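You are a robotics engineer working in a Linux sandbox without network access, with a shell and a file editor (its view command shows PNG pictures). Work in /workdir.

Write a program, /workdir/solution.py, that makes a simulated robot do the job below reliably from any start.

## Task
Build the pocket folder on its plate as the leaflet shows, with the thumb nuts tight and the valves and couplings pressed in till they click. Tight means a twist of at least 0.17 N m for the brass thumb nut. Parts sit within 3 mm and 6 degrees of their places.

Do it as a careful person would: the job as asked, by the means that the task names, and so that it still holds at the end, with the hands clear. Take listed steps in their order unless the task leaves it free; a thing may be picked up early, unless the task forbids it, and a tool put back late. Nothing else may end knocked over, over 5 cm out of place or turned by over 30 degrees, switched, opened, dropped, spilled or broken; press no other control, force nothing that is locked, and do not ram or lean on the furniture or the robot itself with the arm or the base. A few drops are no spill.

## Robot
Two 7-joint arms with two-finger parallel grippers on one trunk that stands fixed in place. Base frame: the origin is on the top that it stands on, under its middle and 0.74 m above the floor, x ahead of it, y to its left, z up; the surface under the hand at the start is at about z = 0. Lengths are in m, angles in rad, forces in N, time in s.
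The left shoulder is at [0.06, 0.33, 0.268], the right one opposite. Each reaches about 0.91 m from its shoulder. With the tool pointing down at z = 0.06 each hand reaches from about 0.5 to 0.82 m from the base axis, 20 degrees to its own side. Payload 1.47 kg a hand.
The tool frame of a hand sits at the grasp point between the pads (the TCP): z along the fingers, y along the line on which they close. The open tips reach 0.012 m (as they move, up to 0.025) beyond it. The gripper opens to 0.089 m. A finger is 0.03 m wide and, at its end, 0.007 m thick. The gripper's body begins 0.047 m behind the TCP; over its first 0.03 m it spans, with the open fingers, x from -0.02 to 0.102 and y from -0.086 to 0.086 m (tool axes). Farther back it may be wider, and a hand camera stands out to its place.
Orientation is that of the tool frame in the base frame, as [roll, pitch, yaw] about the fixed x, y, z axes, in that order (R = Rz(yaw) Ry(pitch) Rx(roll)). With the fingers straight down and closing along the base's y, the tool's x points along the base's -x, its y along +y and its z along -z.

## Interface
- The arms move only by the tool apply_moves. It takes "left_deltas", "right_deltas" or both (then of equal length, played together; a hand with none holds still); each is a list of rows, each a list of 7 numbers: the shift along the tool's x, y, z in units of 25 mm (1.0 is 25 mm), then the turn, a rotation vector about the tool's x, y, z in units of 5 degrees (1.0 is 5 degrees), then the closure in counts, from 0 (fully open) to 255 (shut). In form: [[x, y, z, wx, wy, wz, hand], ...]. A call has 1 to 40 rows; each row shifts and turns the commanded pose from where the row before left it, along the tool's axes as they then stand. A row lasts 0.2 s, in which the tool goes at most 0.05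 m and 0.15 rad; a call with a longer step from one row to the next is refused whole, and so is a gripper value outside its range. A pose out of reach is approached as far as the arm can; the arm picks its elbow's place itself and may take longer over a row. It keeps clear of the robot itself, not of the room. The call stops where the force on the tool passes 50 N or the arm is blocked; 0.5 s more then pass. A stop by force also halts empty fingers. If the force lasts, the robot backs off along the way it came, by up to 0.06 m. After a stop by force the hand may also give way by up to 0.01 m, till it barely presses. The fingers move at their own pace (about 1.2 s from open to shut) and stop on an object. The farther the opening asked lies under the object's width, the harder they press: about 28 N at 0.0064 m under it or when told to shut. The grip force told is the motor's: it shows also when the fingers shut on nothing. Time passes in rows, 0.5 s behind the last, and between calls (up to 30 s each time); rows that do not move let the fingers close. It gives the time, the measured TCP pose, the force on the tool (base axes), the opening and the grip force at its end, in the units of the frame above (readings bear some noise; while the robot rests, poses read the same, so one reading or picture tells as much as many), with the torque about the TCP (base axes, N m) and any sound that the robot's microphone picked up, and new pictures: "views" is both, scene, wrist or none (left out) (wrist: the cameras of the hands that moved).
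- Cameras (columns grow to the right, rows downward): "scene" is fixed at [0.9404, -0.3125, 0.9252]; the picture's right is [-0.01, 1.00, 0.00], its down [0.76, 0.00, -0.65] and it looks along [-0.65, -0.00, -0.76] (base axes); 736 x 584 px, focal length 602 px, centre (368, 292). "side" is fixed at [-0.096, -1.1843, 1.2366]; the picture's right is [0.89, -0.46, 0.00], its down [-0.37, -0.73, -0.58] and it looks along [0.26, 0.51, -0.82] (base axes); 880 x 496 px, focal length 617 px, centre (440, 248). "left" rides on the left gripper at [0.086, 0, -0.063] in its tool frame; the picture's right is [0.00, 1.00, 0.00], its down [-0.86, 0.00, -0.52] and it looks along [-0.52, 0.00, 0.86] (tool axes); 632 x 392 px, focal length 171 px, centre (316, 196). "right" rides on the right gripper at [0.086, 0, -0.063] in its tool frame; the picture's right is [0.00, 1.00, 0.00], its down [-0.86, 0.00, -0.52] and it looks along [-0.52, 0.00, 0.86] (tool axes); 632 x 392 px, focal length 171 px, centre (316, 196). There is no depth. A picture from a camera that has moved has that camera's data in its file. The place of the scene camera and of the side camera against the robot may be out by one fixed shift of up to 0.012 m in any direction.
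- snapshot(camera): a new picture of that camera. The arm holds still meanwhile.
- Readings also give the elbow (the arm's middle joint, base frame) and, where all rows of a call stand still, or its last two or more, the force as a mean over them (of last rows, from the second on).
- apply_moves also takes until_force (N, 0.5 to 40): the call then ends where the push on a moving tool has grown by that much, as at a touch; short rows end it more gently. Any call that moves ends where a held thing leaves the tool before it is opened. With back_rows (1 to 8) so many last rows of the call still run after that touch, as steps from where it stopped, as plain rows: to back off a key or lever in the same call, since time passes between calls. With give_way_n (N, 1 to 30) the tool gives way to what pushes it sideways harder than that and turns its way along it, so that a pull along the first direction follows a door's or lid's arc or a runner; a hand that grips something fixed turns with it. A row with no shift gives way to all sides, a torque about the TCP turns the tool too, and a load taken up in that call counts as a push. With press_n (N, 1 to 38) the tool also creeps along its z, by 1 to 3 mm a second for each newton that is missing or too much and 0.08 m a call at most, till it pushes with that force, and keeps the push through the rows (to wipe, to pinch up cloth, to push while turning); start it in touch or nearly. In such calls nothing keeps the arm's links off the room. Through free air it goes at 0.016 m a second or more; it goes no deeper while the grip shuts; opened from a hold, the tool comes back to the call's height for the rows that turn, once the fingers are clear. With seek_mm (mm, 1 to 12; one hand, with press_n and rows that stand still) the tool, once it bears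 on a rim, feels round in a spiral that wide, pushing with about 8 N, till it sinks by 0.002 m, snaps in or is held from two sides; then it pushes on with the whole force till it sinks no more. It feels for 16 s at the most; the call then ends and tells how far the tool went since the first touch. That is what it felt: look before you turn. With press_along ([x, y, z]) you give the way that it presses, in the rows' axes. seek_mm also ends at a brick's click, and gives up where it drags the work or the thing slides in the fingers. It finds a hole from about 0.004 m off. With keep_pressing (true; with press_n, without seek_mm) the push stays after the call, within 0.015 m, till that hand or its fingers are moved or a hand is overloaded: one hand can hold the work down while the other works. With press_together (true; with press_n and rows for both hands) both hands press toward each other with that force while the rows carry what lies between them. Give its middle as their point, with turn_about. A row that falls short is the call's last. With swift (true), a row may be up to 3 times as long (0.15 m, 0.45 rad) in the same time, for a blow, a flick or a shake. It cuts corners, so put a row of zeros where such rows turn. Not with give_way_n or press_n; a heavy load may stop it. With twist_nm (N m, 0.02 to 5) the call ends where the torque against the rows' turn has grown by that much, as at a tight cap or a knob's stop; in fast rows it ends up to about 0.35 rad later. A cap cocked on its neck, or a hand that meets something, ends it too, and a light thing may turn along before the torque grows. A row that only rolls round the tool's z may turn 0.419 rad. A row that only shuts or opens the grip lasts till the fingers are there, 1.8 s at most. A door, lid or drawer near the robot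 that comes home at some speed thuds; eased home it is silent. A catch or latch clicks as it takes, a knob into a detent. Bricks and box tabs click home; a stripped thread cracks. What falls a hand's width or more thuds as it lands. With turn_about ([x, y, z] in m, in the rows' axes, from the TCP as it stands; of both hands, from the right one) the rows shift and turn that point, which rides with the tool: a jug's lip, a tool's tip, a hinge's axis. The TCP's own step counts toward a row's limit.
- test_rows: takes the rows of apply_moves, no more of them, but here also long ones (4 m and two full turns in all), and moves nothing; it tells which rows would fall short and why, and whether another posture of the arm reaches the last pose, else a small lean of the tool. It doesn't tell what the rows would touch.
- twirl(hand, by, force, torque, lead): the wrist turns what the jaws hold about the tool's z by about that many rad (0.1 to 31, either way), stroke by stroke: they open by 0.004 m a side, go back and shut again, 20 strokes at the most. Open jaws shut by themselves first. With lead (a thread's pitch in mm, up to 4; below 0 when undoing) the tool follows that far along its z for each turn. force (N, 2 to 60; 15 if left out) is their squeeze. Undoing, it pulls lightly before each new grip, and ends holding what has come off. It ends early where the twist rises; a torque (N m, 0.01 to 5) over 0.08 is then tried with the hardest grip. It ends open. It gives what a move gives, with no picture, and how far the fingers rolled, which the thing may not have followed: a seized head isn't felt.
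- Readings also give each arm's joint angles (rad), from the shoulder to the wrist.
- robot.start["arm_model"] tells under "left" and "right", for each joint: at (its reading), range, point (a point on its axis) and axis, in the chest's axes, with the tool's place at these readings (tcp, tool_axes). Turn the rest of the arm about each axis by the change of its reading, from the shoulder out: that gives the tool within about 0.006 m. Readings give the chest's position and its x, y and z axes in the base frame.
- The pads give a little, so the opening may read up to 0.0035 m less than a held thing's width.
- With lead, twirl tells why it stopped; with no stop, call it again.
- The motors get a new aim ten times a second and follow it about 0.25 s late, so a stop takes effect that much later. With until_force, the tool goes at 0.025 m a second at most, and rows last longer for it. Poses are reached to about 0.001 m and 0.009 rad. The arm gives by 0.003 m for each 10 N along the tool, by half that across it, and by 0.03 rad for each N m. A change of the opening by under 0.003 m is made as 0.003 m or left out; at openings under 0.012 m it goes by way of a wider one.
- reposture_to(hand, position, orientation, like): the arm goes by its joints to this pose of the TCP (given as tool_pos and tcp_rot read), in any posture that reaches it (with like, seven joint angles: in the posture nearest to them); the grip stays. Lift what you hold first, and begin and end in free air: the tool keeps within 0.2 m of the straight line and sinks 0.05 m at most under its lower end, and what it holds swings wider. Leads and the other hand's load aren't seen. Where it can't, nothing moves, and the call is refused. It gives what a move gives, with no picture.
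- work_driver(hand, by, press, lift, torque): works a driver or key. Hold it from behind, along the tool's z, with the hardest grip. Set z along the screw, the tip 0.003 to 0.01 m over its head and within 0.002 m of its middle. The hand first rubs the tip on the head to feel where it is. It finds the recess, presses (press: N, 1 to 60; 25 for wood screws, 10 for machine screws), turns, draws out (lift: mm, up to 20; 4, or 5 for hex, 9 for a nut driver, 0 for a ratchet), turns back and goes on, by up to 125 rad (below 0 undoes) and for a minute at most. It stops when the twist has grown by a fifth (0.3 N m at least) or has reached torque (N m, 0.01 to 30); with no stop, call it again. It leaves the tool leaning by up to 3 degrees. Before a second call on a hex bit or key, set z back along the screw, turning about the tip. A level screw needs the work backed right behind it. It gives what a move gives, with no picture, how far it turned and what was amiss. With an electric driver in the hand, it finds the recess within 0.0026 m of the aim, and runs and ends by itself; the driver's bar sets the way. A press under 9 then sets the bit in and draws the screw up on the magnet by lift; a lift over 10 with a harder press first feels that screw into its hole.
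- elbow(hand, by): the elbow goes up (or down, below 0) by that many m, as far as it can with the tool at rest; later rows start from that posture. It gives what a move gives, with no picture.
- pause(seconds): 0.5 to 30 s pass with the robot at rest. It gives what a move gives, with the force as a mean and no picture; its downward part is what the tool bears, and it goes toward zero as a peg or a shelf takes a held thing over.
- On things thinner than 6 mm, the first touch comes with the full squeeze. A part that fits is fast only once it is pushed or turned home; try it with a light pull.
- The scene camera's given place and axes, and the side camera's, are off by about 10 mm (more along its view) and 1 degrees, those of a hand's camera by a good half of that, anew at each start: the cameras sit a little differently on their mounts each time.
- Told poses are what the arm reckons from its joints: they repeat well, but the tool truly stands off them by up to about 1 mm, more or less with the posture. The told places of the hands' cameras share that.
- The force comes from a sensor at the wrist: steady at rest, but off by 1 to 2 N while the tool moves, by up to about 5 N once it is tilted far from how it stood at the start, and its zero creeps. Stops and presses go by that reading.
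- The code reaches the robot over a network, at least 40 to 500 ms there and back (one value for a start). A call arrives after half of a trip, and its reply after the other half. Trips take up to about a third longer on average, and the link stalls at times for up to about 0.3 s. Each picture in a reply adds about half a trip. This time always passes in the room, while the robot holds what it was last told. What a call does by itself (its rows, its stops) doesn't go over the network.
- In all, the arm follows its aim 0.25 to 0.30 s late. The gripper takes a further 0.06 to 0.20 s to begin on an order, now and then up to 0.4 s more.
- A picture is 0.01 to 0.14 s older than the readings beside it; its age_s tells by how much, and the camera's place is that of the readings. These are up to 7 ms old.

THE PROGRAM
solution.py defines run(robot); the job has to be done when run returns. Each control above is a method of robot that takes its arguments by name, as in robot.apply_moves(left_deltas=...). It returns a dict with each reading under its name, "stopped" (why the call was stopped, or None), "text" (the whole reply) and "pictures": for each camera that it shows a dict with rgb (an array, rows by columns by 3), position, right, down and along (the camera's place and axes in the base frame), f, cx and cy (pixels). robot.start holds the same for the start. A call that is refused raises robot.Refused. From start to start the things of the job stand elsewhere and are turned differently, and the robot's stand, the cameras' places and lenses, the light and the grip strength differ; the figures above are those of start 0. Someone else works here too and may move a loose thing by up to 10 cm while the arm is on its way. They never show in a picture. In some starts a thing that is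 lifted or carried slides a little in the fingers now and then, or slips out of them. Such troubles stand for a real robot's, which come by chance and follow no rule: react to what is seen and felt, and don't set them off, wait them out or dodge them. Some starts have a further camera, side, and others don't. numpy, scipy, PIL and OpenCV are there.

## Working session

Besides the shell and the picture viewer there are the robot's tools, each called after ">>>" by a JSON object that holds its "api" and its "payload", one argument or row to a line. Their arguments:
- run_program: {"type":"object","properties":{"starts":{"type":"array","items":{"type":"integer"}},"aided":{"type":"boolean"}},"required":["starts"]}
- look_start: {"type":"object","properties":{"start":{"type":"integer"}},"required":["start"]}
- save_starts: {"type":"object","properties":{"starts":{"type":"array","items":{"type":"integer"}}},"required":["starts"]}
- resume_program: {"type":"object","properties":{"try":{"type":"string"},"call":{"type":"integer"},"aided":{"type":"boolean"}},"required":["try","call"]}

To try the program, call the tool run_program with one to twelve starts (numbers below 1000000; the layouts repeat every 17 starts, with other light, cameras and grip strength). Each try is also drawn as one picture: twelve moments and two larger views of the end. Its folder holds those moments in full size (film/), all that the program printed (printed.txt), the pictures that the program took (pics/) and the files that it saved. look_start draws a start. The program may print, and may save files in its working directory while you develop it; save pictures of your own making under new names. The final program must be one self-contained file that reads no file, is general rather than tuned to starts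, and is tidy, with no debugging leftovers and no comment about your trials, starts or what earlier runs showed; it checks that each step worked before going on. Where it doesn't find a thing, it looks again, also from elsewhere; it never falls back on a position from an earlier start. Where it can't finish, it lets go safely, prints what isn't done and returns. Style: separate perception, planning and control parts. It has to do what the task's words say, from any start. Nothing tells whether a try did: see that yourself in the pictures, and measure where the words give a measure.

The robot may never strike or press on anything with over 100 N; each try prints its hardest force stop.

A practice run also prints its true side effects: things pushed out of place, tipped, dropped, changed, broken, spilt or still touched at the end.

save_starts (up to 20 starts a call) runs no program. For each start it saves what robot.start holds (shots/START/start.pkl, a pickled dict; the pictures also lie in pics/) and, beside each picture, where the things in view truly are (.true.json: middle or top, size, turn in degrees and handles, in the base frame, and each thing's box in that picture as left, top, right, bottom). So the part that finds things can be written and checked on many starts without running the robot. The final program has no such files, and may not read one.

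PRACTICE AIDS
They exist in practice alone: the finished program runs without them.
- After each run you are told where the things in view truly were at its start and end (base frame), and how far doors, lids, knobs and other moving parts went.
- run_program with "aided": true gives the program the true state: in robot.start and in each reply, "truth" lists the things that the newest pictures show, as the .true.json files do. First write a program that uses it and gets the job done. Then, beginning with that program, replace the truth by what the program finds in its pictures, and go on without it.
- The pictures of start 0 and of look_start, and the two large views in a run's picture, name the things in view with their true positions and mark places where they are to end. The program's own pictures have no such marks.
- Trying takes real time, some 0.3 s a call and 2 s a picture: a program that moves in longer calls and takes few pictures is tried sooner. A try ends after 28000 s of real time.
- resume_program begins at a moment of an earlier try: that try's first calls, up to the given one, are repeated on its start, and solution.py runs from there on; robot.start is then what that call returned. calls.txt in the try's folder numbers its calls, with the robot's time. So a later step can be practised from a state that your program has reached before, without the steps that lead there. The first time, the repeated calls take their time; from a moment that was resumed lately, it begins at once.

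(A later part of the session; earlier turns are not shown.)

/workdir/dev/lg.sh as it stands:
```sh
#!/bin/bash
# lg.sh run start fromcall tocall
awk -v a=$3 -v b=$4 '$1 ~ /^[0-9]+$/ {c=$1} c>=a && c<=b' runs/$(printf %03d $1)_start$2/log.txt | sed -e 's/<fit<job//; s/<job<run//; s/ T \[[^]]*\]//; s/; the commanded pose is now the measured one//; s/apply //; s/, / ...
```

>>> {"api": "run_program", "payload": {
  "starts": [43,44,45,46,47,48]
}}

```text
start 43: the program ran to its end; ended at 2363 s after 1231 calls; force stops 0; side effects: pf valve0 on the floor; pf ram1 on the floor; picture: runs/025_start43/film.png
truly, at the start (base frame, m): pocket template middle [0.386, 0.405, 0.013], turned -171.0 degrees; long folding bar middle [0.232, 0.389, 0.014], turned 68.0 degrees; air cylinder middle [0.118, 0.035, 0.015], turned 32.0 degrees; short folding bar middle [0.528, 0.566, 0.014], turned -76.0 degrees; air cylinder middle [0.32, -0.203, 0.015], turned -174.0 degrees; short folding bar middle [0.131, 0.23, 0.014], turned 124.0 degrees; air cylinder middle [0.095, -0.133, 0.015], turned 20.0 degrees; long folding bar middle [0.047, 0.515, 0.014], turned -24.0 degrees; air cylinder middle [0.346, -0.293, 0.015], turned 109.0 degrees; air manifold middle [0.333, 0.581, 0.011], turned -11.0 degrees; brass thumb nut middle [0.545, -0.087, 0.007], turned -18.0 degrees; throttle valve middle [0.26, -0.228, 0.007], turned 69.0 degrees; brass thumb nut middle [0.29, -0.391, 0.007], turned -87.0 degrees; throttle valve middle [0.365, -0.476, 0.007], turned -76.0 degrees; brass thumb nut middle [0.177, -0.126, 0.007], turned 94.0 degrees; throttle valve middle [0.512, -0.336, 0.007], turned -33.0 degrees
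truly, at the end (base frame, m): pocket template middle [0.386, 0.405, 0.013], turned -171.0 degrees; long folding bar middle [0.232, 0.389, 0.014], turned 68.0 degrees; air cylinder middle [0.118, 0.035, 0.015], turned 32.0 degrees; short folding bar middle [0.528, 0.566, 0.014], turned -76.0 degrees; air cylinder middle [-0.037, -0.77, -0.725], turned -46.0 degrees; short folding bar middle [0.131, 0.23, 0.014], turned 124.0 degrees; air cylinder middle [0.095, -0.133, 0.015], turned 20.0 degrees; long folding bar middle [0.358, 0.181, 0.028], turned 3.0 degrees; air cylinder middle [0.346, -0.293, 0.015], turned 109.0 degrees; air manifold middle [0.45, 0.1, 0.025], turned -90.0 degrees; brass thumb nut middle [0.545, -0.087, 0.007], turned -18.0 degrees; throttle valve middle [-0.039, -0.772, -0.702], turned -129.0 degrees; brass thumb nut middle [0.29, -0.391, 0.007], turned -87.0 degrees; throttle valve middle [0.33, 0.232, 0.021], turned 120.0 degrees; brass thumb nut middle [0.177, -0.126, 0.007], turned 94.0 degrees; throttle valve middle [0.355, 0.217, 0.032], turned -69.0 degrees
[233] valve: it stands 4.2 mm off its seat and has not clicked
[364] valve: it has slid too far in the fingers
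[398] no view: the left arm found no way
[421] valve: the valve slipped out of the fingers
[557] valve: it stands -3.1 mm off its seat and has not clicked
[658] valve: the fingers shut to 7.9 mm, not 14.0 mm
[662] SKIP v0 the valve could not be fitted
[759] red coupling: it stands 4.3 mm off its seat and has not clicked
[933] SKIP r no red coupling was found that can be taken
[1002] green coupling: it stands 4.5 mm off its seat and has not clicked
[1178] no view: the left arm found no way
[1229] SKIP g no green coupling was found that can be taken
[1231] fitted 3, clock 2363 cpu 456 real 2642 views 202

start 44: the program ran to its end; ended at 1473 s after 651 calls; force stops 0; side effects: none; picture: runs/025_start44/film.png
truly, at the start (base frame, m): pocket template middle [0.466, 0.436, 0.013], turned 157.0 degrees; long folding bar middle [0.263, 0.385, 0.014], turned -53.0 degrees; air cylinder middle [0.354, -0.361, 0.015], turned -177.0 degrees; short folding bar middle [0.339, 0.599, 0.014], turned 114.0 degrees; air cylinder middle [0.054, -0.12, 0.015], turned -132.0 degrees; short folding bar middle [0.027, 0.142, 0.014], turned -23.0 degrees; air cylinder middle [0.105, -0.202, 0.015], turned 76.0 degrees; long folding bar middle [0.125, 0.462, 0.014], turned -143.0 degrees; air cylinder middle [0.228, -0.264, 0.015], turned -153.0 degrees; air manifold middle [0.24, 0.573, 0.011], turned 121.0 degrees; brass thumb nut middle [0.47, -0.036, 0.007], turned -164.0 degrees; throttle valve middle [0.474, -0.16, 0.007], turned 40.0 degrees; brass thumb nut middle [0.238, -0.129, 0.007], turned 3.0 degrees; throttle valve middle [0.375, -0.096, 0.007], turned -178.0 degrees; brass thumb nut middle [0.471, -0.091, 0.007], turned 174.0 degrees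; throttle valve middle [0.175, -0.41, 0.007], turned -66.0 degrees
truly, at the end (base frame, m): pocket template middle [0.466, 0.436, 0.013], turned 157.0 degrees; long folding bar middle [0.308, 0.181, 0.028], turned 3.0 degrees; air cylinder middle [0.306, 0.22, 0.029], turned 3.0 degrees; short folding bar middle [0.339, 0.599, 0.014], turned 114.0 degrees; air cylinder middle [0.054, -0.12, 0.015], turned -132.0 degrees; short folding bar middle [0.027, 0.142, 0.014], turned -23.0 degrees; air cylinder middle [0.105, -0.202, 0.015], turned 76.0 degrees; long folding bar middle [0.125, 0.462, 0.014], turned -143.0 degrees; air cylinder middle [0.228, -0.264, 0.015], turned -153.0 degrees; air manifold middle [0.4, 0.101, 0.025], turned -90.0 degrees; brass thumb nut middle [0.47, -0.036, 0.007], turned -164.0 degrees; throttle valve middle [0.474, -0.16, 0.007], turned 40.0 degrees; brass thumb nut middle [0.238, -0.129, 0.007], turned 3.0 degrees; throttle valve middle [0.375, -0.096, 0.007], turned -178.0 degrees; brass thumb nut middle [0.471, -0.091, 0.007], turned 174.0 degrees; throttle valve middle [0.175, -0.41, 0.007], turned -66.0 degrees
[139] valve: the right hand fell short of its goal
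[153] valve: the right hand fell short of its goal
[170] valve: the right hand fell short of its goal
[190] valve: the right hand fell short of its goal
[204] valve: the right hand fell short of its goal
[222] valve: the right arm found no way
[264] valve: the right arm found no way
[289] valve: the right arm found no way
[306] valve: the right arm found no way
[315] SKIP v0 the valve could not be fitted
[472] green coupling: it stands 8.6 mm off its seat and has not clicked
[648] SKIP g no green coupling was found that can be taken
[651] fitted 4, clock 1472 cpu 247 real 1533 views 94

start 45: the program ran to its end; ended at 2104 s after 950 calls; force stops 1, the hardest at 126 N; side effects: none; picture: runs/025_start45/film.png
truly, at the start (base frame, m): pocket template middle [0.463, 0.461, 0.013], turned 3.0 degrees; long folding bar middle [0.18, 0.505, 0.014], turned 96.0 degrees; air cylinder middle [0.118, 0.217, 0.015], turned 87.0 degrees; short folding bar middle [0.267, 0.563, 0.014], turned 134.0 degrees; air cylinder middle [0.097, -0.158, 0.015], turned 72.0 degrees; short folding bar middle [0.148, 0.384, 0.014], turned -67.0 degrees; air cylinder middle [0.489, -0.221, 0.015], turned 77.0 degrees; long folding bar middle [0.356, 0.471, 0.014], turned 83.0 degrees; air cylinder middle [0.076, 0.085, 0.015], turned -175.0 degrees; air manifold middle [0.18, 0.7, 0.011], turned -36.0 degrees; brass thumb nut middle [0.362, 0.001, 0.007], turned -14.0 degrees; throttle valve middle [0.136, -0.068, 0.007], turned -150.0 degrees; brass thumb nut middle [0.28, -0.035, 0.007], turned -170.0 degrees; throttle valve middle [0.191, -0.189, 0.007], turned 71.0 degrees; brass thumb nut middle [0.366, -0.143, 0.007], turned -86.0 degrees; throttle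 valve middle [0.517, 0.163, 0.007], turned -16.0 degrees
truly, at the end (base frame, m): pocket template middle [0.463, 0.461, 0.013], turned 3.0 degrees; long folding bar middle [0.18, 0.505, 0.014], turned 96.0 degrees; air cylinder middle [0.118, 0.217, 0.015], turned 87.0 degrees; short folding bar middle [0.267, 0.563, 0.014], turned 134.0 degrees; air cylinder middle [0.097, -0.158, 0.015], turned 72.0 degrees; short folding bar middle [0.148, 0.384, 0.014], turned -67.0 degrees; air cylinder middle [0.003, -0.103, 0.015], turned 110.0 degrees; long folding bar middle [0.358, 0.281, 0.028], turned 4.0 degrees; air cylinder middle [0.076, 0.085, 0.015], turned -175.0 degrees; air manifold middle [0.45, 0.2, 0.025], turned -90.0 degrees; brass thumb nut middle [0.362, 0.001, 0.007], turned -14.0 degrees; throttle valve middle [0.404, 0.404, 0.007], turned 34.0 degrees; brass thumb nut middle [0.28, -0.035, 0.007], turned -170.0 degrees; throttle valve middle [0.015, -0.121, 0.015], turned -140.0 degrees; brass thumb nut middle [0.366, -0.143, 0.007], turned -86.0 degrees; throttle valve middle [0.216, 0.575, 0.007], turned -73.0 degrees
[91] long bar: it doesn't lie where it was seen
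[177] valve: it stands 3.9 mm off its seat and has not clicked
[245] valve: the right hand fell short of its goal
[349] valve: the valve slipped out of the fingers
[389] valve: it doesn't go into its place
[428] valve: the valve slipped out of the fingers
[454] SKIP v0 the valve could not be fitted
[542] red coupling: it stands 3.7 mm off its seat and has not clicked
[563] no view: the right arm was stopped on its way
[630] no view: the left arm was stopped on its way
[721] SKIP r no red coupling was found that can be taken
[787] green coupling: it stands 5.5 mm off its seat and has not clicked
[949] SKIP g no green coupling was found that can be taken
[950] fitted 3, clock 2104 cpu 315 real 2342 views 169

start 46: the program ran to its end; ended at 542 s after 247 calls; force stops 0; side effects: pf valve3 is still touched; picture: runs/025_start46/film.png
truly, at the start (base frame, m): pocket template middle [0.435, 0.56, 0.013], turned -38.0 degrees; long folding bar middle [0.018, 0.512, 0.014], turned -80.0 degrees; air cylinder middle [0.327, -0.171, 0.015], turned -8.0 degrees; short folding bar middle [0.246, 0.696, 0.014], turned 145.0 degrees; air cylinder middle [0.096, 0.0, 0.015], turned 9.0 degrees; short folding bar middle [0.119, 0.491, 0.014], turned 173.0 degrees; air cylinder middle [0.285, -0.065, 0.015], turned 86.0 degrees; long folding bar middle [0.529, 0.782, 0.014], turned 143.0 degrees; air cylinder middle [0.246, -0.181, 0.015], turned 40.0 degrees; air manifold middle [0.311, 0.815, 0.011], turned 65.0 degrees; brass thumb nut middle [0.397, -0.114, 0.007], turned 96.0 degrees; throttle valve middle [0.517, 0.058, 0.007], turned 57.0 degrees; brass thumb nut middle [0.106, 0.24, 0.007], turned 129.0 degrees; throttle valve middle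 [0.467, -0.125, 0.007], turned -38.0 degrees; brass thumb nut middle [0.176, -0.012, 0.007], turned -116.0 degrees; throttle valve middle [0.208, 0.03, 0.007], turned -143.0 degrees
truly, at the end (base frame, m): pocket template middle [0.435, 0.56, 0.013], turned -38.0 degrees; long folding bar middle [0.018, 0.512, 0.014], turned -80.0 degrees; air cylinder middle [0.327, -0.171, 0.015], turned -8.0 degrees; short folding bar middle [0.246, 0.696, 0.014], turned 145.0 degrees; air cylinder middle [0.096, 0.0, 0.015], turned 9.0 degrees; short folding bar middle [0.119, 0.491, 0.014], turned 173.0 degrees; air cylinder middle [0.355, 0.419, 0.029], turned 3.0 degrees; long folding bar middle [0.357, 0.38, 0.028], turned 3.0 degrees; air cylinder middle [0.246, -0.181, 0.015], turned 40.0 degrees; air manifold middle [0.311, 0.815, 0.011], turned 65.0 degrees; brass thumb nut middle [0.397, -0.114, 0.007], turned 96.0 degrees; throttle valve middle [0.517, 0.058, 0.007], turned 57.0 degrees; brass thumb nut middle [0.106, 0.24, 0.007], turned 129.0 degrees; throttle valve middle [0.356, 0.416, 0.051], turned 62.0 degrees; brass thumb nut middle [0.176, -0.012, 0.007], turned -116.0 degrees; throttle valve middle [0.208, 0.03, 0.007], turned -143.0 degrees
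[158] valve: it stands 5.0 mm off its seat and has not clicked
[246] valve: it has slid too far in the fingers
[247] SKIP v0 the valve can't be laid down
[247] n occurred:

Traceback (most recent call last):
  File "<string>", line 63, in run
  File "<string>", line 75, in job
  File "/workdir/src/f_fitter.py", line 226, in recover
    self._put_away(hand)
    ~~~~~~~~~~~~~~^^^^^^
  File "/workdir/src/f_fitter.py", line 242, in _put_away
    raise Hopeless(f"the {hand.held.kind.name} can't be laid down")
<run_path>.Hopeless: the valve can't be laid down

[247] fitted 2, clock 542 cpu 55 real 686 views 37

start 47: the program ran to its end; ended at 1962 s after 976 calls; force stops 0; side effects: none; picture: runs/025_start47/film.png
truly, at the start (base frame, m): pocket template middle [0.444, 0.461, 0.013], turned -86.0 degrees; long folding bar middle [0.031, 0.156, 0.014], turned 75.0 degrees; air cylinder middle [0.284, -0.212, 0.015], turned -16.0 degrees; short folding bar middle [0.283, 0.392, 0.014], turned 54.0 degrees; air cylinder middle [0.504, -0.413, 0.015], turned 111.0 degrees; short folding bar middle [0.265, 0.494, 0.014], turned -119.0 degrees; air cylinder middle [0.576, -0.247, 0.015], turned -114.0 degrees; long folding bar middle [0.464, 0.342, 0.014], turned -162.0 degrees; air cylinder middle [0.334, -0.321, 0.015], turned -87.0 degrees; air manifold middle [0.298, 0.628, 0.011], turned 170.0 degrees; brass thumb nut middle [0.125, 0.213, 0.007], turned -132.0 degrees; throttle valve middle [0.116, -0.22, 0.007], turned -119.0 degrees; brass thumb nut middle [0.301, -0.473, 0.007], turned -10.0 degrees; throttle valve middle [0.107, -0.084, 0.007], turned 8.0 degrees; brass thumb nut middle [0.221, -0.275, 0.007], turned -75.0 degrees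; throttle valve middle [0.185, -0.426, 0.007], turned -102.0 degrees
truly, at the end (base frame, m): pocket template middle [0.444, 0.461, 0.013], turned -86.0 degrees; long folding bar middle [0.031, 0.156, 0.014], turned 75.0 degrees; air cylinder middle [0.284, -0.212, 0.015], turned -16.0 degrees; short folding bar middle [0.283, 0.392, 0.014], turned 54.0 degrees; air cylinder middle [0.357, 0.22, 0.029], turned 4.0 degrees; short folding bar middle [0.265, 0.494, 0.014], turned -119.0 degrees; air cylinder middle [0.576, -0.247, 0.015], turned -114.0 degrees; long folding bar middle [0.359, 0.182, 0.028], turned 3.0 degrees; air cylinder middle [0.334, -0.321, 0.015], turned -87.0 degrees; air manifold middle [0.449, 0.099, 0.025], turned -90.0 degrees; brass thumb nut middle [0.125, 0.213, 0.007], turned -132.0 degrees; throttle valve middle [0.234, 0.275, 0.021], turned -8.0 degrees; brass thumb nut middle [0.301, -0.473, 0.007], turned -10.0 degrees; throttle valve middle [0.304, -0.102, 0.007], turned -26.0 degrees; brass thumb nut middle [0.221, -0.275, 0.007], turned -75.0 degrees; throttle valve middle [0.185, -0.426, 0.007], turned -102.0 degrees
[181] valve: it stands 5.3 mm off its seat and has not clicked
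[237] valve: the valve slipped out of the fingers
[295] valve: it has slid too far in the fingers
[333] valve: the valve slipped out of the fingers
[363] valve: it doesn't lie where it was seen
[378] valve: it doesn't lie where it was seen
[394] valve: it doesn't lie where it was seen
[407] valve: it doesn't lie where it was seen
[412] SKIP v0 the valve could not be fitted
[530] red coupling: it stands 4.2 mm off its seat and has not clicked
[693] SKIP r no red coupling was found that can be taken
[771] green coupling: it stands 9.0 mm off its seat and has not clicked
[921] no view: the left arm found no way
[972] SKIP g no green coupling was found that can be taken
[976] fitted 3, clock 1962 cpu 312 real 2110 views 163

start 48: the program ran to its end; ended at 2054 s after 884 calls; force stops 0; side effects: none; picture: runs/025_start48/film.png
truly, at the start (base frame, m): pocket template middle [0.369, 0.479, 0.013], turned -4.0 degrees; long folding bar middle [0.261, 0.725, 0.014], turned -14.0 degrees; air cylinder middle [0.035, -0.142, 0.015], turned -31.0 degrees; short folding bar middle [0.377, 0.622, 0.014], turned -177.0 degrees; air cylinder middle [0.321, -0.119, 0.015], turned -170.0 degrees; short folding bar middle [0.231, 0.575, 0.014], turned -32.0 degrees; air cylinder middle [0.229, -0.117, 0.015], turned -140.0 degrees; long folding bar middle [0.089, 0.53, 0.014], turned -157.0 degrees; air cylinder middle [0.609, -0.071, 0.015], turned -159.0 degrees; air manifold middle [0.489, 0.608, 0.011], turned 8.0 degrees; brass thumb nut middle [0.133, 0.251, 0.007], turned -101.0 degrees; throttle valve middle [0.137, -0.082, 0.007], turned 127.0 degrees; brass thumb nut middle [0.124, -0.229, 0.007], turned 9.0 degrees; throttle valve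 middle [0.349, -0.23, 0.007], turned -141.0 degrees; brass thumb nut middle [0.295, -0.293, 0.007], turned 143.0 degrees; throttle valve middle [0.28, -0.044, 0.007], turned -68.0 degrees
truly, at the end (base frame, m): pocket template middle [0.369, 0.479, 0.013], turned -4.0 degrees; long folding bar middle [0.359, 0.281, 0.028], turned 3.0 degrees; air cylinder middle [0.036, -0.141, 0.015], turned -17.0 degrees; short folding bar middle [0.377, 0.622, 0.014], turned -177.0 degrees; air cylinder middle [0.321, -0.119, 0.015], turned -170.0 degrees; short folding bar middle [0.231, 0.575, 0.014], turned -32.0 degrees; air cylinder middle [0.357, 0.319, 0.029], turned 4.0 degrees; long folding bar middle [0.089, 0.53, 0.014], turned -157.0 degrees; air cylinder middle [0.609, -0.071, 0.015], turned -159.0 degrees; air manifold middle [0.449, 0.2, 0.025], turned -90.0 degrees; brass thumb nut middle [0.133, 0.251, 0.007], turned -101.0 degrees; throttle valve middle [0.358, 0.316, 0.055], turned -20.0 degrees; brass thumb nut middle [0.124, -0.229, 0.007], turned 9.0 degrees; throttle valve middle [0.44, -0.283, 0.007], turned -91.0 degrees; brass thumb nut middle [0.295, -0.293, 0.007], turned 143.0 degrees; throttle valve middle [0.0, -0.161, 0.007], turned -61.0 degrees
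[173] valve: it doesn't lie where it was seen
[211] valve: it lies otherwise than it seemed
[261] valve: the left arm found no way
[347] valve: it stands 4.6 mm off its seat and has not clicked
[354] valve: it lies otherwise than it seemed
[376] SKIP v0 the valve could not be fitted
[468] red coupling: it stands -18.0 mm off its seat and has not clicked
[632] SKIP r no red coupling was found that can be taken
[664] green coupling: the right arm found no way
[725] green coupling: it stands 4.1 mm off its seat and has not clicked
[879] SKIP g no green coupling was found that can be taken
[884] fitted 3, clock 2053 cpu 334 real 2124 views 155
```

```bash
cd /workdir; export W=185; dev/lg.sh 25 46 134 158; echo; dev/lg.sh 25 45 559 564; dev/lg.sh 25 45 626 631
```

```text
134 267s r repos travel<park<use [ 666.1 -110.1  274.8] F [0.3,-0.8,0.0] w 0.0207 q [0.195,0.372,0.129,1.518,0.127,0.981,1.522]
135 269s r repos travel<park<use [ 597.  -489.2  324.6] F [0.4,-0.4,0.3] w 0.0207 q [-0.433,0.127,0.106,1.667,0.113,1.166,0.99]
136 272s r repos travel<park<use [  60.3 -700.   379.6] F [0.7,-0.4,0.0] w 0.0207 q [-1.768,-0.354,0.157,1.957,0.052,1.536,-0.058]
137 274s l set_opening<_press_home<_install [ 59.9 700.2 379.9] F [0.0,0.1,0.2] w 0.0
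138 276s l repos travel<arrive<_press_home [356.2 417.5 136.6] F [0.3,-0.1,-0.3] w 0.0 q [-0.312,-0.419,0.028,2.728,0.01,0.84,0.752]
139 277s l reach<arrive<_press_home [356.7 417.7 137. ] F [0.1,-0.1,0.0] w 0.0
140 278s l reach<_press_home<_install [356.5 418.2 107.8] F [0.2,0.2,-0.1] w 0.0
141 280s l touch<_press_home<_install [356.9 418.   97.9] F [-0.2,-0.2,1.2] w 0.0 stopped in row 7 (left hand): the force on the tool changed by as much as was asked; the commanded pose
142 281s l push_till_click<_press_home<_install [357.3 418.1  97.8] F [0.2,0.1,2.6] w 0.0
143 283s l push_till_click<_press_home<_install [357.4 418.5  97.7] F [-0.7,-1.2,6.9] w 0.0
144 284s l push_till_click<_press_home<_install [357.7 418.6  97.9] F [-0.7,0.1,8.6] w 0.0
145 285s l push_till_click<_press_home<_install [359.2 418.6  97.6] F [-0.7,-0.6,12.0] w 0.0
146 286s l push_till_click<_press_home<_install [359.8 418.8  97.4] F [-0.2,-0.8,14.0] w 0.0
147 288s l push_till_click<_press_home<_install [360.  418.8  97.4] F [-0.6,-1.3,15.9] w 0.0
148 289s l push_till_click<_press_home<_install [360.4 418.9  97.2] F [-2.4,-1.9,20.1] w 0.0
149 290s l push_till_click<_press_home<_install [360.6 419.1  97.1] F [-2.4,-3.0,22.4] w 0.0
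150 291s l push_till_click<_press_home<_install [360.7 419.3  97.1] F [-3.9,-3.6,25.1] w 0.0
151 292s l push_till_click<_press_home<_install [361.2 419.2  97.2] F [-5.0,-2.2,29.2] w 0.0
152 294s l push_till_click<_press_home<_install [361.5 419.3  96.9] F [-5.3,-2.4,31.0] w 0.0
153 295s l push_till_click<_press_home<_install [361.8 419.5  96.8] F [-6.4,-4.1,35.2] w 0.0
154 296s l push_till_click<_press_home<_install [362.4 419.5  96.6] F [-6.8,-2.3,37.3] w 0.0
155 297s l push_till_click<_press_home<_install [362.9 419.6  96.5] F [-7.9,-2.4,39.3] w 0.0
156 299s l push_till_click<_press_home<_install [363.2 419.6  96.5] F [-8.1,-4.1,43.6] w 0.0
157 300s l push_till_click<_press_home<_install [362.2 419.5  97.3] F [-1.8,-1.1,3.6] w 0.0
   # push_till_click False height 5.0
158 301s l _press_home<_install<fit [355.7 418.3 137.5] F [0.1,0.0,-0.2] w 0.0
PRINT valve: it stands 5.0 mm off its seat and has not clicked

559 1186s r repos travel<look<look_at [ 580.6 -237.3  109. ] F [0.5,1.9,-1.5] w 0.0109 q [-0.18,0.267,0.429,2.164,-0.672,0.607,-0.833]
560 1188s r repos travel<look<look_at [ 534.8 -147.7  197.9] F [-1.3,2.2,-0.2] w 0.0109 q [0.504,-0.089,-0.131,2.435,-1.381,0.319,-0.106]
561 REFUSED reposture_to travel<look<look_at it found no way there; nothing [ 0.043 -0.073  0.127] [ 2.   -0.8  -1.37  2.97 -2.78 -0.24  1.35]
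562 1191s r repos travel<look<look_at [355.4 -47.9 190.5] F [-2.4,1.3,0.2] w 0.0109 q [1.258,-0.442,-0.754,2.705,-2.056,0.042,0.597]
563 1193s r repos travel<look<look_at [ 40.2 -74.1 126.6] F [-1.5,-1.0,0.8] w 0.0061 stopped (right hand): the held thing left the tool q [2.004,-0.808,-1.351,2.972,-2.81,-0.236,1.401]
PRINT no view: the right arm was stopped on its way
564 1195s r repos travel<look<look_at [ 61.9 -59.1 143.9] F [-2.2,-1.3,1.0] w 0.0061 q [2.004,-0.874,-1.391,2.925,-2.836,-0.248,0.899]
626 1350s l repos travel<look<look_at [429.2 527.8 225.6] F [-0.6,-0.3,-1.0] w 0.0 q [-0.691,0.061,0.22,1.946,-0.038,1.415,-1.241]
627 1352s l repos travel<look<look_at [402.1  80.4  98.5] F [-0.3,-0.2,-1.4] w 0.0 q [-0.131,0.494,0.705,1.922,-0.023,1.304,-2.543]
628 1354s l look<look_at<search [402.5  80.6  99. ] F [-0.3,-0.5,-1.5] w 0.0
629 snap left look<look_at<search view 101
630 1358s l repos travel<look<look_at [449.7 214.7  89.1] F [-0.1,-1.2,-1.4] w 0.0 stopped (left hand): the force on the tool passed its limit at 126 N (the readings are from after the 
PRINT no view: the left arm was stopped on its way
631 1361s l repos travel<look<look_at [398.2 522.  146.3] F [-0.6,-0.5,-1.8] w 0.0 q [-0.325,0.129,-0.426,2.157,0.457,1.295,-2.552]
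```

```bash
cd /workdir && ls && wc -l src/*.py dev/*.py && cat solution.py && ls runs | tail -20
```

```text
bak
data
dev
pics
runs
shots
solution.py
src
start0
   258 src/a_geometry.py
   284 src/b_models.py
   303 src/c1_views.py
   178 src/c2_things.py
   136 src/c3_scene.py
   107 src/d1_robot.py
   166 src/d2_paths.py
   274 src/d3_transfers.py
   174 src/e1_hand.py
   195 src/e2_rig.py
   242 src/f_fitter.py
    44 src/g_job.py
    70 dev/ba_parts.py
    55 dev/ba_parts2.py
    24 dev/ba_pins.py
    36 dev/ba_plate.py
    34 dev/ba_plate14.py
    53 dev/base.py
    49 dev/carve.py
    49 dev/core.py
    22 dev/crops.py
    33 dev/data.py
     6 dev/ed.py
    44 dev/ex.py
    79 dev/hooks.py
     9 dev/lib.py
    15 dev/look.py
    16 dev/m1.py
    13 dev/m2.py
     7 dev/mont.py
    29 dev/p1.py
    19 dev/p2.py
    29 dev/p3.py
    16 dev/rl.py
     8 dev/show.py
    11 dev/spies.py
    14 dev/t1.py
    32 dev/t10.py
     6 dev/t11.py
     7 dev/t12.py
    21 dev/t13.py
    11 dev/t14.py
    30 dev/t15.py
    14 dev/t16.py
    13 dev/t17.py
     8 dev/t18.py
    13 dev/t2.py
    18 dev/t3.py
    13 dev/t4.py
    30 dev/t5.py
    11 dev/t6.py
    15 dev/t7.py
    13 dev/t8.py
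    12 dev/t9.py
    32 dev/v.py
  3400 total
exec(open('/workdir/dev/hooks.py').read())
run=only('b0','c0','v0','m','r','g')
021_start36
021_start37
021_start40
022_start34
022_start37
023_start43
023_start44
023_start45
023_start46
023_start47
023_start48
023_start49
023_start50
024_start44
025_start43
025_start44
025_start45
025_start46
025_start47
025_start48
```

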